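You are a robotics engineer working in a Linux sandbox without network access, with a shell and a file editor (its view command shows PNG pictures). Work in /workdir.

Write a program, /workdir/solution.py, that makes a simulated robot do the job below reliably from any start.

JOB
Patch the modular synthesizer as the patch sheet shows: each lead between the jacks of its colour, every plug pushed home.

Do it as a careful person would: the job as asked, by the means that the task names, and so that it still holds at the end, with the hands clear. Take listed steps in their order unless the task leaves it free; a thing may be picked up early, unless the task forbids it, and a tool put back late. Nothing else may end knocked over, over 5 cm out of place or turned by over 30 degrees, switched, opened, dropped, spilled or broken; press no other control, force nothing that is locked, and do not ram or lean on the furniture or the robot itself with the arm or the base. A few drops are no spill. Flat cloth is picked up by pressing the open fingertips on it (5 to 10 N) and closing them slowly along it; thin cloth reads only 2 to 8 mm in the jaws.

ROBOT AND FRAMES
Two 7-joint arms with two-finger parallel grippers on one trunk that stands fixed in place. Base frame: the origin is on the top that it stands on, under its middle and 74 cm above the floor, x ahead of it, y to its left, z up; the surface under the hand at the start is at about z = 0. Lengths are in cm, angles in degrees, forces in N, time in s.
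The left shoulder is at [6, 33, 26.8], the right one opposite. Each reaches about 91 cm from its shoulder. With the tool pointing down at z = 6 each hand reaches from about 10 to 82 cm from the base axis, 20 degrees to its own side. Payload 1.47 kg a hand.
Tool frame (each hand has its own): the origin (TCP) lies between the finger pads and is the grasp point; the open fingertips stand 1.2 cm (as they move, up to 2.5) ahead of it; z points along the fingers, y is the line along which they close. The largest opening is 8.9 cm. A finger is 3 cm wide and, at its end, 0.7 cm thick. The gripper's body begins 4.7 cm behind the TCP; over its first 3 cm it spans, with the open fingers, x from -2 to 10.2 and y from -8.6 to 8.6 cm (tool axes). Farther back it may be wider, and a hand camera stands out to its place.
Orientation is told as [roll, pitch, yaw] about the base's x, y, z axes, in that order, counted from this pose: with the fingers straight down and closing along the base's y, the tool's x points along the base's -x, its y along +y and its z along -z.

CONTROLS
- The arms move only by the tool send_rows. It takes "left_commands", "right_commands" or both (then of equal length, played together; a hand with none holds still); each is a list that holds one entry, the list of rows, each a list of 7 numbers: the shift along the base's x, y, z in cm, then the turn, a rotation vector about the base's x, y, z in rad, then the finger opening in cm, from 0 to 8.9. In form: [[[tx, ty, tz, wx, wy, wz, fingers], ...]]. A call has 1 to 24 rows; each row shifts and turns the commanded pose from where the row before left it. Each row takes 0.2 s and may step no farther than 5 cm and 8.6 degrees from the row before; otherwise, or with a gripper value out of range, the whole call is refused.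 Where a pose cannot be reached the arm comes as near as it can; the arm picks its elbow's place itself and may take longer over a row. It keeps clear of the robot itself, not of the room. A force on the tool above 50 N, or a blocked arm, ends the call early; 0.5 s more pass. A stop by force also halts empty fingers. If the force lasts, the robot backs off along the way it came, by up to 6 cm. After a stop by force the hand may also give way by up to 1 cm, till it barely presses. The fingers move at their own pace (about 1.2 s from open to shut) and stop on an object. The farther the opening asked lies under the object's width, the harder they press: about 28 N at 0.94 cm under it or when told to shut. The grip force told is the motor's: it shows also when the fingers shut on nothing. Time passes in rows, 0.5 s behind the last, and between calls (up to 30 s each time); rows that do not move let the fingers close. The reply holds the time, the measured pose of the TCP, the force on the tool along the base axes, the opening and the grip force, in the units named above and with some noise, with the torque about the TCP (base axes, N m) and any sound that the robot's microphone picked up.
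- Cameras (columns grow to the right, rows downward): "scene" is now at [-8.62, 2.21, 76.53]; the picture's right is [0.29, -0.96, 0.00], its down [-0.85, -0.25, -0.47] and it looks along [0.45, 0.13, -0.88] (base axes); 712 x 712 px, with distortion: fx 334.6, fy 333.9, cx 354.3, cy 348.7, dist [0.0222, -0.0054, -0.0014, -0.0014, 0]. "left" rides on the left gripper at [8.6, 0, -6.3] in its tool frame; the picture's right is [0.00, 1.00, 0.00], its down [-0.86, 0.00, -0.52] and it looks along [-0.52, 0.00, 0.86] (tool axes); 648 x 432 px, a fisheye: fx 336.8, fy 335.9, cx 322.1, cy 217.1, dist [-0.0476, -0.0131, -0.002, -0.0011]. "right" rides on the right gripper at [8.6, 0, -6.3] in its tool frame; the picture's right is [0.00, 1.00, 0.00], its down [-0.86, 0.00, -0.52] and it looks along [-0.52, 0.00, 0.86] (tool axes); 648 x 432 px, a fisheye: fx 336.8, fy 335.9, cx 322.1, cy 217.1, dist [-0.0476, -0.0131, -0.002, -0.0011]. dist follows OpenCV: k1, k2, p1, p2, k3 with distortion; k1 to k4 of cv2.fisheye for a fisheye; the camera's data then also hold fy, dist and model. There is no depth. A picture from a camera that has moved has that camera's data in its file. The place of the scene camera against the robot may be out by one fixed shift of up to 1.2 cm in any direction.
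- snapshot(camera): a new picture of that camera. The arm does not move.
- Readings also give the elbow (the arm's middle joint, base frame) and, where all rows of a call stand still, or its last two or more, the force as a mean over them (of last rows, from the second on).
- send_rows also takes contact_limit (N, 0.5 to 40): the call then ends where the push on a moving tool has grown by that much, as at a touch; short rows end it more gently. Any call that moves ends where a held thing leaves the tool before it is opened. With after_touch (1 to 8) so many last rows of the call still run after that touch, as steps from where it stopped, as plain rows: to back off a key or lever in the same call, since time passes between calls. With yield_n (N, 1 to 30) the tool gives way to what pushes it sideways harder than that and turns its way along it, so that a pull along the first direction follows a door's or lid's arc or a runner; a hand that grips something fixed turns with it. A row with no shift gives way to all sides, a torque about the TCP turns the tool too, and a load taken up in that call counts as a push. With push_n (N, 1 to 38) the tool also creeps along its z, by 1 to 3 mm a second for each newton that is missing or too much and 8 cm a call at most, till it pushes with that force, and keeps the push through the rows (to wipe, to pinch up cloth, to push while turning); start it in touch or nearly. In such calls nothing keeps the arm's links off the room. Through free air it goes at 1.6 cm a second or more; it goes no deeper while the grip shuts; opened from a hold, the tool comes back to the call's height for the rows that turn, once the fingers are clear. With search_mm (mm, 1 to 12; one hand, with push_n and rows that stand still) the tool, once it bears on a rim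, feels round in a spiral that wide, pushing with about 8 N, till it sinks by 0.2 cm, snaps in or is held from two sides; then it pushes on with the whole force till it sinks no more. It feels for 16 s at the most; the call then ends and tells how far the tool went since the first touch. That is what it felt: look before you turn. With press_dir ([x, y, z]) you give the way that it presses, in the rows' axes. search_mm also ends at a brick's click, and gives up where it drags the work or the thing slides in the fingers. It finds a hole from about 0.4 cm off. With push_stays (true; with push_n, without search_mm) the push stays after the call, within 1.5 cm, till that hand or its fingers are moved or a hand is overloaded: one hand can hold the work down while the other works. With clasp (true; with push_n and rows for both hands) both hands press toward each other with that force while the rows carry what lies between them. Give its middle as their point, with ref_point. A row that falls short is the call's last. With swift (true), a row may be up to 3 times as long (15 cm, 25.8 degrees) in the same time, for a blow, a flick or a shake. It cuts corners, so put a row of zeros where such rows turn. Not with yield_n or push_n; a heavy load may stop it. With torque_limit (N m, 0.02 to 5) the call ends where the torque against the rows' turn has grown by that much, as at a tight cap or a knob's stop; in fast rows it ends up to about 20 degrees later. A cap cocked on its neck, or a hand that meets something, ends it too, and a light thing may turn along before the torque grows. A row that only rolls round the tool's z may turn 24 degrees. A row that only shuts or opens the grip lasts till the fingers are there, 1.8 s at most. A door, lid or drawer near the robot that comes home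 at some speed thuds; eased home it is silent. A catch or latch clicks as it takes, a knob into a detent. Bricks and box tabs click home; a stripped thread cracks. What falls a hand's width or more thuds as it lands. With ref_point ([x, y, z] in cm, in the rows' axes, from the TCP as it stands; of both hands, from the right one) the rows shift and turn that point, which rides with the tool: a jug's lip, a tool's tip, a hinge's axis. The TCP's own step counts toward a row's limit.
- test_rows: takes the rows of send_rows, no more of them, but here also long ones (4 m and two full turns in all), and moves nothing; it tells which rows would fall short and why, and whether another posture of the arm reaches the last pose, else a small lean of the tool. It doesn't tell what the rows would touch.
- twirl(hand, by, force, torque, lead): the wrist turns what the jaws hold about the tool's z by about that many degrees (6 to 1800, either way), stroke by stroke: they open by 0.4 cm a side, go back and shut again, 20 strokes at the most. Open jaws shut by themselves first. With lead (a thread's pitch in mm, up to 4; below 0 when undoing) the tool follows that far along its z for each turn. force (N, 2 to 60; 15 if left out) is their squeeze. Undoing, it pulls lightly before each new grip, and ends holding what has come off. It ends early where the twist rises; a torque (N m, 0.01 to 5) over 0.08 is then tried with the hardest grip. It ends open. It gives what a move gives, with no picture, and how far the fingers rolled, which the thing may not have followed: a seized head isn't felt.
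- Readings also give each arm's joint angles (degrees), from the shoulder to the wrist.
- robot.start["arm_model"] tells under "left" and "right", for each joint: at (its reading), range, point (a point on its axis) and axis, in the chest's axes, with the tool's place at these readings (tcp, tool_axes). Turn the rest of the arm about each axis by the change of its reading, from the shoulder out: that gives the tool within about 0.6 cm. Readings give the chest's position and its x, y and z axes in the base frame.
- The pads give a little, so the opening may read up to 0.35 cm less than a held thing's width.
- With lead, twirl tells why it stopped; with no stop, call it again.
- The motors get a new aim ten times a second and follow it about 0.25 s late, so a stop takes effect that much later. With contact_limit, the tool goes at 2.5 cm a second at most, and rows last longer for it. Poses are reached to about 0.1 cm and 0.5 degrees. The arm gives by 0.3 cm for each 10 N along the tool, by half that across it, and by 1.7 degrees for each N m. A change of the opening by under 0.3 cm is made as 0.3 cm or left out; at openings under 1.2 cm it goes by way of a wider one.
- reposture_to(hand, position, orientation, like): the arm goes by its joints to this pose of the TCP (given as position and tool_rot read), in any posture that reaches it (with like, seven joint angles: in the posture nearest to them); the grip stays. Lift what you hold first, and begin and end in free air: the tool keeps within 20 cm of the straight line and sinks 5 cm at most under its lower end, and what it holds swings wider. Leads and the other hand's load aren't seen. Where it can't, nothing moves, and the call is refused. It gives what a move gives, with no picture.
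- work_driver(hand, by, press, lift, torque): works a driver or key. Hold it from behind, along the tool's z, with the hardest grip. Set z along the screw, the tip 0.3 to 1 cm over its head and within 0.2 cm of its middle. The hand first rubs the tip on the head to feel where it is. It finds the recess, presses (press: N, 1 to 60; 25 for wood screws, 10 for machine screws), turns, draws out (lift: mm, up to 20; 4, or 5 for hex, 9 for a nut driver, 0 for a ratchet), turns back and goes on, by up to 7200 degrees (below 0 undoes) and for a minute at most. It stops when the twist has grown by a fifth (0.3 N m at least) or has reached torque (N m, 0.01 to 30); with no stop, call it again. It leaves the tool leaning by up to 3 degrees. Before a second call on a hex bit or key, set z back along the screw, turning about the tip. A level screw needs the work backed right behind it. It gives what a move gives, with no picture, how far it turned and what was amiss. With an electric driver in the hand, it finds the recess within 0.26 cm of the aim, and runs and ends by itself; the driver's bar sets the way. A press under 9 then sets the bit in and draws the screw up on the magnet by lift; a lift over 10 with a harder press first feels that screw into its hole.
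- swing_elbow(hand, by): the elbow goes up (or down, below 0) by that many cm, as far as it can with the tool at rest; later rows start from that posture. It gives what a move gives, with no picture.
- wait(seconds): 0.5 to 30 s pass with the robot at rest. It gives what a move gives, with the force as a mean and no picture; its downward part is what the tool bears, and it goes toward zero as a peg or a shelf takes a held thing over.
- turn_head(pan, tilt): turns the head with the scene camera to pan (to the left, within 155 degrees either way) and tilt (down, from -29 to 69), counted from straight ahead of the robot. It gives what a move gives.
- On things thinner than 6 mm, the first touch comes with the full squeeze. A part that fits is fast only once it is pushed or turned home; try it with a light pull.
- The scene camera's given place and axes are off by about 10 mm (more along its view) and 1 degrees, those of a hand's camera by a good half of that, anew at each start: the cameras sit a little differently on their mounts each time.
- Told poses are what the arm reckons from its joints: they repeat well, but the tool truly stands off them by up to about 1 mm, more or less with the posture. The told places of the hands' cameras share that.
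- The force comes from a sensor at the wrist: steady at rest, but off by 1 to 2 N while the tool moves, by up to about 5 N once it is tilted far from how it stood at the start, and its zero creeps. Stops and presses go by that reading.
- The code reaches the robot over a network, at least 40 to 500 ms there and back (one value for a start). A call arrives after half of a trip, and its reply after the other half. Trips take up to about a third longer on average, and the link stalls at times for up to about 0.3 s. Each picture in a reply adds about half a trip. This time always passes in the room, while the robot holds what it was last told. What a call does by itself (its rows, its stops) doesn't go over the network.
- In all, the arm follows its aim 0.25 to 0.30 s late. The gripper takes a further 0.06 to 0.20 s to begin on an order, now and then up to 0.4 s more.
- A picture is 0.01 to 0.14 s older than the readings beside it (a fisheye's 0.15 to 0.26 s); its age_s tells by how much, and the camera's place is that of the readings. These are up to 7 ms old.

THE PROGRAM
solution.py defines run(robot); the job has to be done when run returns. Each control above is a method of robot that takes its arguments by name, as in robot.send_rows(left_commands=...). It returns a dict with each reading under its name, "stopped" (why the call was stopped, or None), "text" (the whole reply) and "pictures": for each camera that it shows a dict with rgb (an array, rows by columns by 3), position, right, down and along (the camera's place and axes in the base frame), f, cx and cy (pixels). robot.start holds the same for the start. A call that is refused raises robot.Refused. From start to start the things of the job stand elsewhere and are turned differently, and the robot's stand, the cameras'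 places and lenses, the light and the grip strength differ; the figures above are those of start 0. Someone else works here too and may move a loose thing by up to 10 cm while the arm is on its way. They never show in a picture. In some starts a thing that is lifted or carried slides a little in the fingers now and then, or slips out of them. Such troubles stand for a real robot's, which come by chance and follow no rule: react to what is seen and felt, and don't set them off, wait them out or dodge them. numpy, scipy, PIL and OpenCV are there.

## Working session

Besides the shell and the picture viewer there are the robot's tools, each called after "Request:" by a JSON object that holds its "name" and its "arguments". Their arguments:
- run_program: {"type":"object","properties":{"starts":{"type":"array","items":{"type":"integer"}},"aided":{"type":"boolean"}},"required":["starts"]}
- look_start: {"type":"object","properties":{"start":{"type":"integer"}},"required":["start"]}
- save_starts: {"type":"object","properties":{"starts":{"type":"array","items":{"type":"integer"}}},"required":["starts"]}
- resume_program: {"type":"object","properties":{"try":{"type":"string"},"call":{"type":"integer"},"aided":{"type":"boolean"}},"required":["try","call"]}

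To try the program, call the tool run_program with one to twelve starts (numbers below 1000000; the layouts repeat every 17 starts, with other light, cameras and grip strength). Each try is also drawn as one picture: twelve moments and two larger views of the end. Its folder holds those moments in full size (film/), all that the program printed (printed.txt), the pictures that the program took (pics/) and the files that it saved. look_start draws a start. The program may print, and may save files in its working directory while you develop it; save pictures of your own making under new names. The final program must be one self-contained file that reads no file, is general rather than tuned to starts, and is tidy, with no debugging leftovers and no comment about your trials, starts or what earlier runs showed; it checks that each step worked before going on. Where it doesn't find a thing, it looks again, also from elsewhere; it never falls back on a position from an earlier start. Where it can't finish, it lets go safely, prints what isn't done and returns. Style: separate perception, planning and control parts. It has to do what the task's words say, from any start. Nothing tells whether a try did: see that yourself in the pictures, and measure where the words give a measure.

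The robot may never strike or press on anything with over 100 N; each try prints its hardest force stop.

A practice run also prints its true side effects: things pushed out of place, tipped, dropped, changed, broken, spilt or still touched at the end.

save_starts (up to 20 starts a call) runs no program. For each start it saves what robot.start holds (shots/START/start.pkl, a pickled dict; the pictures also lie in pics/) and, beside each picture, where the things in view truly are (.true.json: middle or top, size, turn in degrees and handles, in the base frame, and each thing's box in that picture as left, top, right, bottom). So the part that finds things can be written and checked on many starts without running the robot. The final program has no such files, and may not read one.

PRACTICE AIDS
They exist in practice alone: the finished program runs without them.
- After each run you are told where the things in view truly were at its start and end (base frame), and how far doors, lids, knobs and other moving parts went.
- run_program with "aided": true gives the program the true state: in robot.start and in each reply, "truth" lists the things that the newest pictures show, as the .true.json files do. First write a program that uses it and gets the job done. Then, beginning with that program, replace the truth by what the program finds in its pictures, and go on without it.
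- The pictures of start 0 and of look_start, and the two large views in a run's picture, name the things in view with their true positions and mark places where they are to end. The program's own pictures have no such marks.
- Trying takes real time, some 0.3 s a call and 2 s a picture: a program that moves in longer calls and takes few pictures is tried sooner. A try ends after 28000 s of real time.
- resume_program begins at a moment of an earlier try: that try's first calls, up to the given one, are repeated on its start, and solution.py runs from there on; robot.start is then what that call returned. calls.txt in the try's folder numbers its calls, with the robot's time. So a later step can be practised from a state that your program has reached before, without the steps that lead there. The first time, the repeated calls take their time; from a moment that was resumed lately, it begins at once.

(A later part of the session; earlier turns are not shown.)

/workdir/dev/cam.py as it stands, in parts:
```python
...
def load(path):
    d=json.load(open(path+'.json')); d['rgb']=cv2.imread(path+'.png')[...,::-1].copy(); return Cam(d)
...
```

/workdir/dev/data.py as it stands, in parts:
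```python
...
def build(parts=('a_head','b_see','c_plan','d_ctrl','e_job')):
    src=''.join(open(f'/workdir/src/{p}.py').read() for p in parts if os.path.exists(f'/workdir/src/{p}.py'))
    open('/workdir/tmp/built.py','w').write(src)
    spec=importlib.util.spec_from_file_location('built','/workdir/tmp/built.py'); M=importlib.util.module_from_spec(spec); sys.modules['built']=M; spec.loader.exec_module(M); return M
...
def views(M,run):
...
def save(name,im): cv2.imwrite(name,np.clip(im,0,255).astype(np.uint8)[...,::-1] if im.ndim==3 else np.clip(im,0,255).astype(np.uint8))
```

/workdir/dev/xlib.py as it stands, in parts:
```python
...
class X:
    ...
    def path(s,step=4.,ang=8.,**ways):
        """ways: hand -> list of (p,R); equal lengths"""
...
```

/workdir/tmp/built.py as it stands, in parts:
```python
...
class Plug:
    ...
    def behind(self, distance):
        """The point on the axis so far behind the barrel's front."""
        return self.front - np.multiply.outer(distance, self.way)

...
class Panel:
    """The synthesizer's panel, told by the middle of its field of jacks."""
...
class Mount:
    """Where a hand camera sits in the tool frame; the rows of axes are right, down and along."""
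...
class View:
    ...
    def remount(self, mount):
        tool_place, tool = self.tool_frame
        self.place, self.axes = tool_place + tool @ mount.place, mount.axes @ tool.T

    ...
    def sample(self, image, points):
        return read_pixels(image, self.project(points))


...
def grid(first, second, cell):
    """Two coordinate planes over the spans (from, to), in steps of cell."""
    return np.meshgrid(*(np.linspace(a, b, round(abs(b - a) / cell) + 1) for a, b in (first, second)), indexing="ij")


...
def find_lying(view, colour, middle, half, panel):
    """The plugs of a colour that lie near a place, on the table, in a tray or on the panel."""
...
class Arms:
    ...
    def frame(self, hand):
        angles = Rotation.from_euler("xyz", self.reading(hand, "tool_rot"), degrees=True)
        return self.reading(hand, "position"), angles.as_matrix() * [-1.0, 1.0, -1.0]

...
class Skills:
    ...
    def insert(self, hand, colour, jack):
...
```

```bash
cd /workdir && ls -l --time-style=full-iso runs/014_start3 runs/014_start5 | cut -c24- ; ls -l --time-style=full-iso runs/014_start3/pics/*.png runs/014_start5/pics/*.png| cut -c44-62,78- | awk '{printf "%s ",$0} END{print ""}' | fold -w 230 | head -12
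cat > dev/notes.py <<'E'
import sys,pickle,numpy as np
np.set_printoptions(precision=2,suppress=True,linewidth=250)
def fmt(x):
    if isinstance(x,tuple) and x and isinstance(x[0],str) and x[0] in('Plug','Panel','Sheet','Mount'): return x[0][:2]+str(x[1])+(str(x[2]) if x[0]=='Plug' else '' if x[0]=='Mount' else '%.1f'%x[2])
    if isinstance(x,(list,tuple)): return '('+','.join(fmt(y) for y in x)+')'
    if isinstance(x,(float,np.floating)): return '%.2f'%x
    if isinstance(x,str) and x in('Skills','Scout','View'): return ''
    return str(x)
if __name__=='__main__':
    run=sys.argv[1]; skip=set('place_synth view_from rest sheet_views check_grip close_on confirm_panel find_lying find_sheet'.split())
    lo,hi=(int(sys.argv[2]),int(sys.argv[3])) if len(sys.argv)>3 else (0,1e9)
    for n in pickle.load(open(run+'/notes.pkl','rb')):
        if n['name'] in skip or not lo<=n['n0']<=hi: continue
        a=[x for x in n['args'] if isinstance(x,str) or (isinstance(x,tuple) and x and isinstance(x[0],int))]
        print(n['n0'],n['n1'],'t%.0f+%.0f'%(n['t0'],n['t1']-n['t0']),n['name'],fmt(a),'->',fmt(n.get('out')) if 'error' not in n else n['error'])
E
python dev/notes.py runs/014_start3; python dev/notes.py runs/014_start5
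```

```text
t    2783 1970-01-01 00:00:00.000000000 +0000 calls.txt
t    4096 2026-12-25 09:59:07.591105757 +0000 film
t 1156707 1970-01-01 00:00:00.000000000 +0000 film.png
t  649041 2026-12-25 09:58:02.527103129 +0000 log.pkl
t   13776 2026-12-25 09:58:02.531103129 +0000 notes.pkl
t    4096 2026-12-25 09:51:27.060084741 +0000 pics
t     957 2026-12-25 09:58:02.535103129 +0000 printed.txt
t   60596 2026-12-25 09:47:47.520751192 +0000 solution.py



t    3115 1970-01-01 00:00:00.000000000 +0000 calls.txt
t    4096 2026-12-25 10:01:04.883110495 +0000 film
t 1172703 1970-01-01 00:00:00.000000000 +0000 film.png
t  720828 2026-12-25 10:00:04.127108041 +0000 log.pkl
t   15403 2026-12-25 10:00:04.136152858 +0000 notes.pkl
t    4096 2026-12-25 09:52:52.002301143 +0000 pics
t     957 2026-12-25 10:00:04.136152858 +0000 printed.txt
t   60596 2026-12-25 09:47:49.304124410 +0000 solution.py
00:00:00.000000000 start3/pics/000_left.png 00:00:00.000000000 start3/pics/000_right.png 00:00:00.000000000 start3/pics/000_scene.png 00:00:00.000000000 start3/pics/006_right.png 00:00:00.000000000 start3/pics/009_right.png 00:00:
00.000000000 start3/pics/012_right.png 00:00:00.000000000 start3/pics/014_right.png 00:00:00.000000000 start3/pics/017_right.png 00:00:00.000000000 start3/pics/019_right.png 00:00:00.000000000 start3/pics/023_right.png 00:00:00.00
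0000000 start3/pics/027_left.png 00:00:00.000000000 start3/pics/030_left.png 00:00:00.000000000 start3/pics/032_left.png 00:00:00.000000000 start3/pics/035_left.png 00:00:00.000000000 start3/pics/037_left.png 00:00:00.000000000 st
art3/pics/041_right.png 00:00:00.000000000 start3/pics/044_right.png 00:00:00.000000000 start3/pics/051_right.png 00:00:00.000000000 start3/pics/060_left.png 00:00:00.000000000 start3/pics/062_left.png 00:00:00.000000000 start3/pi
cs/066_left.png 00:00:00.000000000 start3/pics/068_right.png 00:00:00.000000000 start5/pics/000_left.png 00:00:00.000000000 start5/pics/000_right.png 00:00:00.000000000 start5/pics/000_scene.png 00:00:00.000000000 start5/pics/005_
right.png 00:00:00.000000000 start5/pics/008_right.png 00:00:00.000000000 start5/pics/011_right.png 00:00:00.000000000 start5/pics/013_right.png 00:00:00.000000000 start5/pics/016_right.png 00:00:00.000000000 start5/pics/019_right
.png 00:00:00.000000000 start5/pics/023_right.png 00:00:00.000000000 start5/pics/027_left.png 00:00:00.000000000 start5/pics/030_left.png 00:00:00.000000000 start5/pics/032_left.png 00:00:00.000000000 start5/pics/035_left.png 00:0
0:00.000000000 start5/pics/037_left.png 00:00:00.000000000 start5/pics/041_right.png 00:00:00.000000000 start5/pics/044_right.png 00:00:00.000000000 start5/pics/051_right.png 00:00:00.000000000 start5/pics/060_left.png 00:00:00.00
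0000000 start5/pics/062_left.png 00:00:00.000000000 start5/pics/066_left.png 00:00:00.000000000 start5/pics/068_right.png 00:00:00.000000000 start5/pics/087_left.png 
0 29 t0+71 survey () -> {'red': [(0, 0), (2, 1)], 'yellow': [(0, 1), (3, 0)], 'green': [(2, 0), (4, 0)], 'blue': [(3, 1), (5, 0)], 'purple': [(4, 1), (5, 1)]}
0 5 t0+9 find_synth () -> None
5 5 t9+0 fit_panel () -> (Pa[27.9 26.9  6.4]-3.3,None)
5 7 t9+10 read_sheet () -> {'red': [(0, 0), (2, 1)], 'yellow': [(0, 1), (3, 0)], 'green': [(2, 0), (4, 0)], 'blue': [(3, 1), (5, 0)], 'purple': [(4, 1), (5, 1)]}
7 15 t20+18 calibrate (,right) -> None
15 15 t37+0 fit_panel () -> (Pa[28.01 27.11  5.31]-3.5,Mo[ 8.48  0.09 -5.23])
15 18 t37+10 search_side (,right) -> None
18 21 t47+7 search_side (,left) -> None
21 29 t55+17 calibrate (,left) -> None
29 29 t71+0 fit_panel () -> (Pa[27.85 27.03  5.28]-3.7,Mo[ 8.55 -0.7  -7.14])
29 40 t71+21 pick (,purple) -> None
29 32 t71+6 find_lead (,purple) -> (Pl[ 24.56 -12.48   1.05][-1.    0.02 -0.  ],Pl[ 24.52 -16.52   1.05][-1.  0.  0.])
29 32 t71+6 search_side (,right) -> None
40 40 t92+0 held_ends (,purple) -> (0.04,-0.22)
40 51 t92+26 take_other_end (,right,purple) -> None
42 44 t96+9 hang (,right) -> Pl[29.24 -4.61 16.1 ][-0. -0. -1.]
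46 46 t111+0 find_hanging (,purple) -> Pl[27.32 -5.52 14.63][-0.04 -0.07 -1.  ]
48 48 t113+0 triangulate (purple) -> Pl[28.82 -4.24 15.69][ 0.02 -0.03 -1.  ]
48 48 t113+0 find_hanging (,purple) -> Pl[28.2  -6.97 14.24][ 0.01 -0.14 -0.99]
51 51 t118+0 held_ends (,purple) -> (0.00,-0.26)
51 135 t118+115 insert (,right,purple,(5,1)) -> Mishap('the pin did not find its jack')
51 52 t118+4 stage (,right,(5,1)) -> None
53 53 t122+0 held_ends (,purple) -> (0.02,-0.30)
53 53 t122+0 fit_panel () -> (Pa[28.05 27.09  5.3 ]-3.6,None)
53 135 t122+111 enter (,right,(5,1)) -> Mishap('the pin did not find its jack')
0 28 t0+71 survey () -> {'red': [(0, 0), (2, 1)], 'yellow': [(0, 1), (3, 0)], 'green': [(2, 0), (4, 0)], 'blue': [(3, 1), (5, 0)], 'purple': [(4, 1), (5, 1)]}
0 4 t0+5 find_synth () -> None
4 4 t5+0 fit_panel () -> (Pa[20.6  26.67  5.54]2.6,None)
4 6 t5+10 read_sheet () -> {'red': [(0, 0), (2, 1)], 'yellow': [(0, 1), (3, 0)], 'green': [(2, 0), (4, 0)], 'blue': [(3, 1), (5, 0)], 'purple': [(4, 1), (5, 1)]}
6 14 t15+22 calibrate (,right) -> None
14 14 t37+0 fit_panel () -> (Pa[20.53 26.75  5.26]2.7,Mo[ 8.53  0.04 -5.81])
14 17 t37+10 search_side (,right) -> None
17 20 t47+7 search_side (,left) -> None
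20 28 t54+17 calibrate (,left) -> None
28 28 t71+0 fit_panel () -> (Pa[20.55 26.69  5.25]2.9,Mo[ 8.91  0.14 -7.19])
28 39 t71+21 pick (,purple) -> None
28 31 t71+6 find_lead (,purple) -> (Pl[ 14.46 -12.56   1.05][-1.   -0.01  0.  ],Pl[ 14.47 -16.62   1.05][-1.   -0.02 -0.  ])
28 31 t71+6 search_side (,right) -> None
39 39 t93+0 held_ends (,purple) -> (0.06,-0.22)
39 50 t93+28 take_other_end (,right,purple) -> None
41 43 t97+9 hang (,right) -> Pl[29.24 -4.94 16.1 ][-0. -0. -1.]
45 45 t112+0 find_hanging (,purple) -> Pl[27.23 -5.86 14.66][-0.01 -0.04 -1.  ]
47 47 t115+0 triangulate (purple) -> Pl[28.74 -4.65 15.64][ 0.04 -0.01 -1.  ]
47 47 t115+0 find_hanging (,purple) -> Pl[28.07 -6.9  14.46][ 0.01 -0.09 -1.  ]
50 50 t120+0 held_ends (,purple) -> (0.02,-0.30)
50 66 t120+28 insert (,right,purple,(5,1)) -> None
50 51 t120+4 stage (,right,(5,1)) -> None
52 52 t124+0 held_ends (,purple) -> (0.00,-0.30)
52 52 t124+0 fit_panel () -> (Pa[20.53 26.73  5.28]2.7,None)
52 55 t124+6 enter (,right,(5,1)) -> None
55 62 t131+8 push_home (,right) -> True
66 150 t148+118 insert (,left,purple,(4,1)) -> Mishap('the pin did not find its jack')
66 67 t148+2 stage (,left,(4,1)) -> None
68 68 t151+0 held_ends (,purple) -> (0.00,0.06)
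68 68 t151+0 fit_panel () -> (Pa[20.52 26.72  5.25]2.9,None)
68 150 t151+115 enter (,left,(4,1)) -> Mishap('the pin did not find its jack')
```

View /workdir/runs/014_start5/film.png

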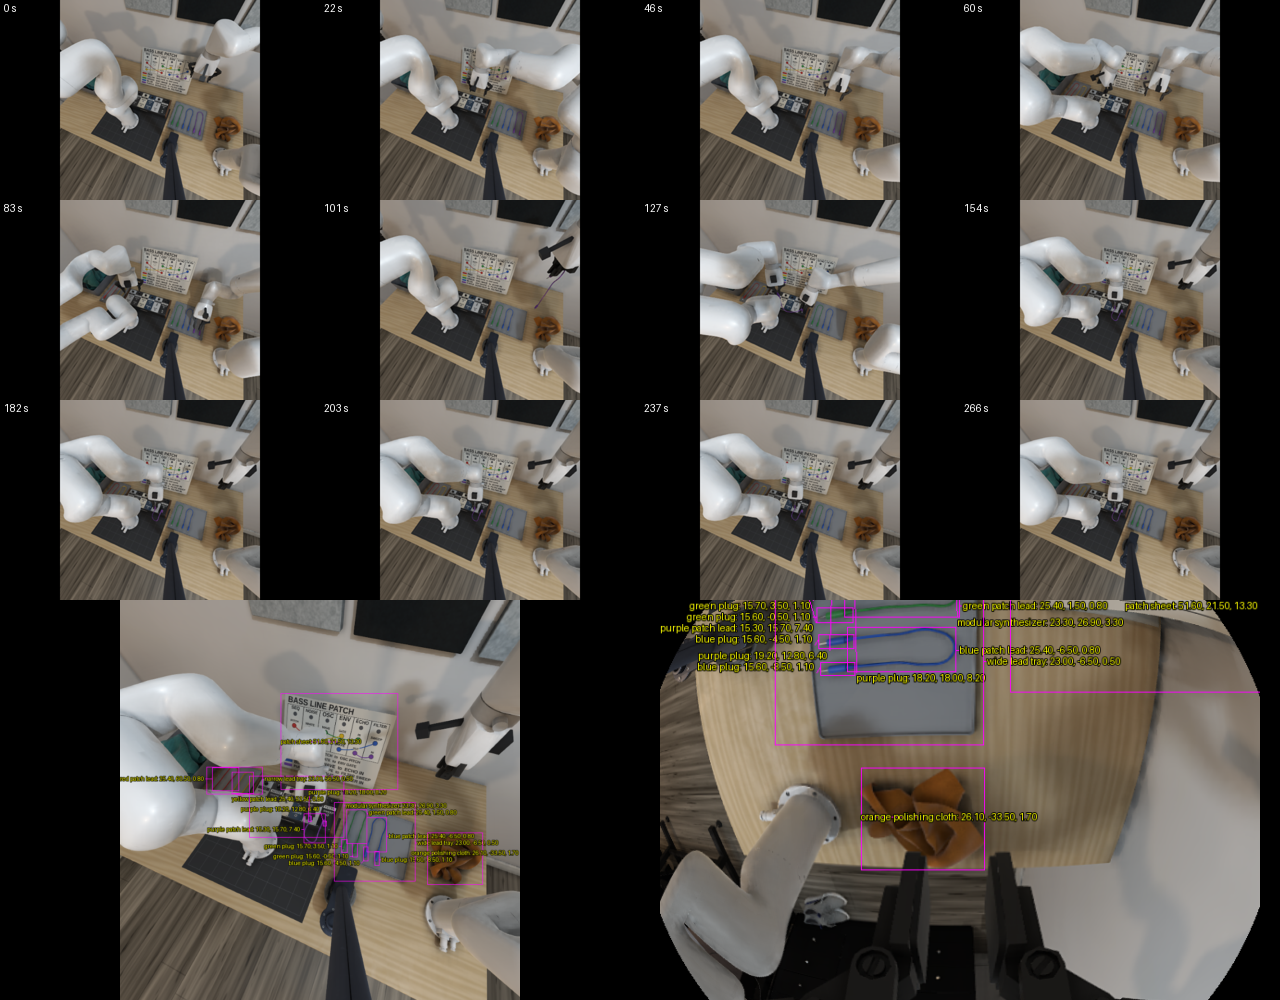

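```bash
cd /workdir && cat > dev/calls.py <<'E'
import sys,pickle,numpy as np
sys.path.insert(0,'/workdir/dev'); from data import frame
np.set_printoptions(precision=2,suppress=True,linewidth=250)
run,h,lo,hi=sys.argv[1],sys.argv[2],int(sys.argv[3]),int(sys.argv[4])
log=pickle.load(open(run+'/log.pkl','rb')); notes=pickle.load(open(run+'/notes.pkl','rb'))
for i,(n,kw,d) in enumerate(log):
    if not lo<=i<=hi: continue
    if n=='snapshot': print(i,'snap',kw['camera'],[(t['name'],t['centre'],t['yaw'],t['tilt']) for t in d.get('truth') or [] if t['name'].endswith('plug') and t['centre'][2]>1.3]); continue
    if 'refused' in d: print(i,n,d); continue
    ns=sorted([x for x in notes if x.get('n1',1e9)<i and 'held' in x],key=lambda x:x['n1']); held=ns[-1]['held'][h] if ns else None
    p,R=frame(d,h); tip=p+R@(held[1]+1.45*held[2]) if held else p
    rows=np.array(kw.get(h+'_commands',[[[0]*7]])[0])
    print(i,'%.1f'%d['t'],n[:4],len(rows),rows[:,:3].sum(0),'tip' if held else 'tcp',tip,d[h+'_tool_rot'],'F',d[h+'_ft_force'],'w',d[h+'_gripper_width'],(d['stopped'] or '')[:70],[l for l in d['text'].split('\n') if l.startswith('heard')] or '')
E
python dev/calls.py runs/014_start3 right 52 68;python dev/calls.py runs/014_start5 right 51 64; python dev/calls.py runs/014_start5 left 67 80
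```

```text
52 122.2 send 13 [ -6.12  18.79 -29.38] tip [25.04 13.35 12.3 ] [-0.3, -29.9, 165.1] F [0.0, 0.2, -0.5] w 1.13  
53 snap right [('purple plug', [25.0, 13.3, 14.8], 76.0, 1), ('purple plug', [25.0, 30.4, 17.8], -167.0, 2)]
54 124.8 send 5 [ 0.14  0.01 -6.42] tip [25.13 13.35  5.87] [-0.3, -29.9, 165.1] F [0.0, -0.1, -0.4] w 1.13  
55 126.0 send 2 [ 0.05  0.01 -0.22] tip [25.23 13.37  5.71] [-0.3, -29.9, 165.1] F [-0.2, 0.4, -0.5] w 1.13  
56 128.2 send 6 [ 0.  0. -1.] tip [25.2  13.39  4.94] [-0.3, -29.9, 165.1] F [-0.1, 0.0, -0.3] w 1.13 stopped in row 6 (right hand): the force on the tool changed by as muc 
57 129.4 send 2 [0.  0.  0.5] tip [25.21 13.41  5.33] [-0.3, -29.9, 165.1] F [-0.1, -0.1, -0.8] w 1.13  
58 130.6 send 2 [ 0.14 -0.1   0.32] tip [25.35 13.22  5.73] [-0.3, -29.9, 165.1] F [0.0, 0.1, -0.6] w 1.13  
59 132.3 send 6 [ 0.  0. -1.] tip [25.33 13.25  5.18] [-0.3, -29.9, 165.1] F [0.1, 0.4, -0.3] w 1.13 stopped in row 5 (right hand): the force on the tool changed by as muc 
60 133.5 send 2 [0.  0.  0.5] tip [25.36 13.27  5.71] [-0.3, -29.9, 165.1] F [0.0, 0.3, -0.5] w 1.13  
61 134.7 send 2 [-0.34  0.13 -0.06] tip [24.98 13.39  5.71] [-0.3, -29.9, 165.1] F [0.0, 0.6, -0.6] w 1.13  
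62 136.5 send 6 [ 0.  0. -1.] tip [25.02 13.41  5.24] [-0.3, -29.9, 165.1] F [0.2, -0.1, 0.6] w 1.13 stopped in row 5 (right hand): the force on the tool changed by as muc 
63 137.6 send 2 [0.  0.  0.5] tip [25.   13.39  5.77] [-0.3, -29.9, 165.1] F [0.0, 0.0, -0.4] w 1.13  
64 138.8 send 2 [ 0.51 -0.12 -0.12] tip [25.55 13.27  5.63] [-0.3, -29.9, 165.1] F [0.4, 0.0, -0.4] w 1.13  
65 140.3 send 6 [ 0.  0. -1.] tip [25.55 13.28  5.25] [-0.3, -29.9, 165.1] F [0.1, 0.2, 0.1] w 1.13 stopped in row 4 (right hand): the force on the tool changed by as muc 
66 141.5 send 2 [0.  0.  0.5] tip [25.56 13.28  5.74] [-0.3, -29.9, 165.1] F [0.1, 0.2, -0.7] w 1.13  
67 142.7 send 2 [-0.7   0.17 -0.09] tip [24.8  13.4   5.66] [-0.3, -29.9, 165.1] F [0.1, 0.3, -0.6] w 1.13  
68 144.3 send 6 [ 0.  0. -1.] tip [24.87 13.43  5.24] [-0.3, -29.9, 165.1] F [0.1, -0.1, 0.1] w 1.13 stopped in row 5 (right hand): the force on the tool changed by as muc 
51 124.5 send 14 [-11.68  18.52 -29.38] tip [19.22 12.71 12.25] [0.1, -29.7, 164.7] F [-0.1, -0.3, -0.2] w 1.13  
52 snap right [('purple plug', [19.2, 12.7, 14.8], 76.0, 1), ('purple plug', [19.3, 29.8, 17.8], -157.0, 1)]
53 127.5 send 5 [-0.05  0.06 -6.37] tip [19.21 12.78  5.84] [0.1, -29.7, 164.7] F [-0.3, -0.5, -0.5] w 1.13  
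54 128.7 send 2 [-0.04 -0.01 -0.21] tip [19.21 12.8   5.63] [0.1, -29.7, 164.7] F [0.1, -0.3, -0.3] w 1.13  
55 131.0 send 6 [ 0.  0. -1.] tip [19.17 12.81  4.82] [0.0, -29.8, 164.8] F [-0.1, 0.0, 0.2] w 1.13 stopped in row 6 (right hand): the force on the tool changed by as muc 
56 132.2 send 2 [ 0.    0.   -0.25] tip [19.18 12.81  4.82] [-0.1, -30.0, 164.9] F [-0.7, -0.2, 4.0] w 1.13  
57 133.5 send 2 [-0.02 -0.01 -0.25] tip [19.15 12.82  4.5 ] [-0.2, -29.9, 164.8] F [-0.2, 0.6, 2.8] w 1.13  
58 134.7 send 2 [-0.01  0.01 -0.25] tip [19.19 12.85  4.37] [0.0, -29.9, 164.8] F [0.1, -2.2, 7.4] w 1.13  
59 135.9 send 2 [ 0.   -0.06 -0.25] tip [19.17 12.83  4.3 ] [-0.1, -30.1, 164.9] F [-0.5, -2.3, 10.8] w 1.13  
60 137.1 send 2 [-0.01 -0.06 -0.25] tip [19.18 12.87  4.23] [-0.2, -30.3, 165.1] F [-1.3, -2.0, 14.1] w 1.13  
61 138.3 send 2 [-0.03 -0.05 -0.25] tip [19.18 12.83  3.83] [-0.4, -30.2, 165.0] F [-0.2, 0.1, 10.5] w 1.13  ['heard: snap']
62 139.5 send 2 [-0.01  0.    0.47] tip [19.21 12.79  3.8 ] [-0.6, -29.8, 164.8] F [1.1, 4.6, -1.9] w 1.13  
63 141.4 send 1 [0. 0. 0.] tip [19.21 12.79  3.79] [-0.6, -29.8, 164.8] F [0.0, -0.5, -0.1] w 2.16  
64 144.0 send 9 [ 2.4  -6.65 18.34] tip [21.43  5.87 22.14] [0.5, -29.8, 165.0] F [-0.3, -0.2, -0.3] w 2.16  
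67 150.9 send 8 [ -0.21 -11.81  -3.  ] tip [18.9  18.29 12.24] [0.0, -32.0, -164.8] F [0.2, 0.0, -0.9] w 1.13  
68 snap left [('purple plug', [19.2, 12.8, 6.4], 76.0, 1), ('purple plug', [18.9, 18.3, 14.8], -171.0, 1)]
69 153.6 send 5 [ 0.04  0.01 -6.39] tip [18.95 18.29  5.84] [-0.1, -32.0, -164.7] F [0.3, 0.1, -0.3] w 1.13  
70 154.8 send 2 [-0.01  0.   -0.24] tip [18.95 18.29  5.6 ] [-0.1, -32.0, -164.7] F [0.1, 0.3, -0.6] w 1.13  
71 157.0 send 6 [ 0.  0. -1.] tip [18.96 18.34  4.86] [-0.1, -32.0, -164.7] F [0.2, 0.6, -0.4] w 1.13 stopped in row 6 (left hand): the force on the tool changed by as much 
72 158.2 send 2 [0.  0.  0.5] tip [19.   18.33  5.35] [-0.1, -32.0, -164.7] F [0.6, 0.1, -1.0] w 1.13  
73 159.4 send 2 [0.11 0.01 0.25] tip [19.09 18.26  5.58] [0.0, -32.0, -164.7] F [-0.1, 0.1, -0.8] w 1.13  
74 161.2 send 6 [ 0.  0. -1.] tip [19.07 18.32  5.13] [-0.1, -32.0, -164.7] F [0.1, -0.2, -0.9] w 1.13 stopped in row 5 (left hand): the force on the tool changed by as much 
75 162.4 send 2 [0.  0.  0.5] tip [19.04 18.33  5.66] [-0.1, -32.0, -164.7] F [0.4, -0.1, -1.0] w 1.13  
76 163.6 send 2 [-0.26 -0.08 -0.06] tip [18.79 18.21  5.52] [-0.1, -32.0, -164.7] F [0.6, 0.1, -0.6] w 1.13  
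77 165.3 send 6 [ 0.  0. -1.] tip [18.82 18.21  5.21] [-0.1, -32.0, -164.7] F [0.0, 0.4, -0.2] w 1.13 stopped in row 5 (left hand): the force on the tool changed by as much 
78 166.5 send 2 [0.  0.  0.5] tip [18.8  18.23  5.69] [-0.1, -32.0, -164.8] F [0.0, -0.2, -0.6] w 1.13  
79 167.7 send 2 [ 0.47  0.15 -0.09] tip [19.25 18.37  5.65] [0.0, -32.0, -164.7] F [0.1, 0.0, -0.7] w 1.13  
80 169.5 send 6 [ 0.  0. -1.] tip [19.26 18.36  5.23] [-0.1, -32.1, -164.7] F [0.3, 0.2, 0.1] w 1.13 stopped in row 5 (left hand): the force on the tool changed by as much 
```

```bash
cd /workdir && cat >> dev/data.py <<'E'
def cal_views(M,run):
    """Views with the program's own calibration applied; .n is the call's number."""
    V,mounts,log=views(M,run); notes=pickle.load(open(run+'/notes.pkl','rb'))
    last=[n for n in notes if 'mounts' in n]; last=max(last,key=lambda n:n['n1'])
    idx=[i for i,(n,kw,d) in enumerate(log) if n=='snapshot']
    for v,i in zip(V,idx):
        v.n=i
        if v.cam!='scene': v.remount(M.Mount(*last['mounts'][v.cam][1:])); v.rgb*=np.float32(last['gains'][v.cam])
    return {v.n:v for v in V},notes,log
E
cat > tmp/v3.py <<'E'
import sys; sys.path.insert(0,'dev')
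from data import *
M=build(); np.set_printoptions(precision=2,suppress=True,linewidth=250)
V,notes,log=cal_views(M,'runs/014_start3')
print({n:v.cam for n,v in V.items()})
v=V[34]; out=[]
for c in('green','blue','purple'):
    for p in M.find_lying(v,c,np.array([25,-10,1.]),16,M.Panel([28,27,5.3],-3.5)):
        a,b=M.grid((-1.2,1.2),(-2,5),0.02); im=v.sample(v.rgb,p.behind(b)+a[...,None]*np.cross(M.UP,p.way))
        for t in(-1.45,0,2.65,2.9,3.65,4.0): im[:12,int((t+2)/0.02)]=(255,255,0)
        for t in(-.55,.55): im[int((t+1.2)/0.02),:90]=(255,255,0)
        out.append(im); print(c,p.behind(1.1))
print([(t['name'],t['centre'],t['size']) for t in v.truth if 'plug' in t['name']])
save('tmp/a.png',cv2.resize(np.vstack(out[-3:]),None,fx=2,fy=2))
E
python tmp/v3.py
```

```text
{5: 'right', 7: 'right', 9: 'right', 11: 'right', 13: 'right', 15: 'right', 18: 'right', 21: 'left', 23: 'left', 25: 'left', 27: 'left', 29: 'left', 32: 'right', 34: 'right', 40: 'right', 46: 'left', 48: 'left', 51: 'left', 53: 'right'}
green [25.65 -0.47  1.05]
green [25.64  3.55  1.05]
blue [25.64 -4.49  1.05]
purple [ 25.66 -12.54   1.05]
[('red plug', [27.8, 62.5, 1.1], [1.1, 1.1, 5.1]), ('red plug', [28.0, 58.5, 1.1], [1.1, 1.1, 5.1]), ('yellow plug', [28.2, 54.5, 1.1], [1.1, 1.1, 5.1]), ('yellow plug', [28.4, 50.5, 1.1], [1.1, 1.1, 5.1]), ('green plug', [25.7, 3.5, 1.1], [1.1, 1.1, 5.1]), ('green plug', [25.6, -0.5, 1.1], [1.1, 1.1, 5.1]), ('blue plug', [25.6, -4.5, 1.1], [1.1, 1.1, 5.1]), ('blue plug', [25.6, -8.5, 1.1], [1.1, 1.1, 5.1]), ('purple plug', [25.6, -12.5, 1.1], [1.1, 1.1, 5.1]), ('purple plug', [25.6, -16.5, 1.1], [1.1, 1.1, 5.1])]
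```

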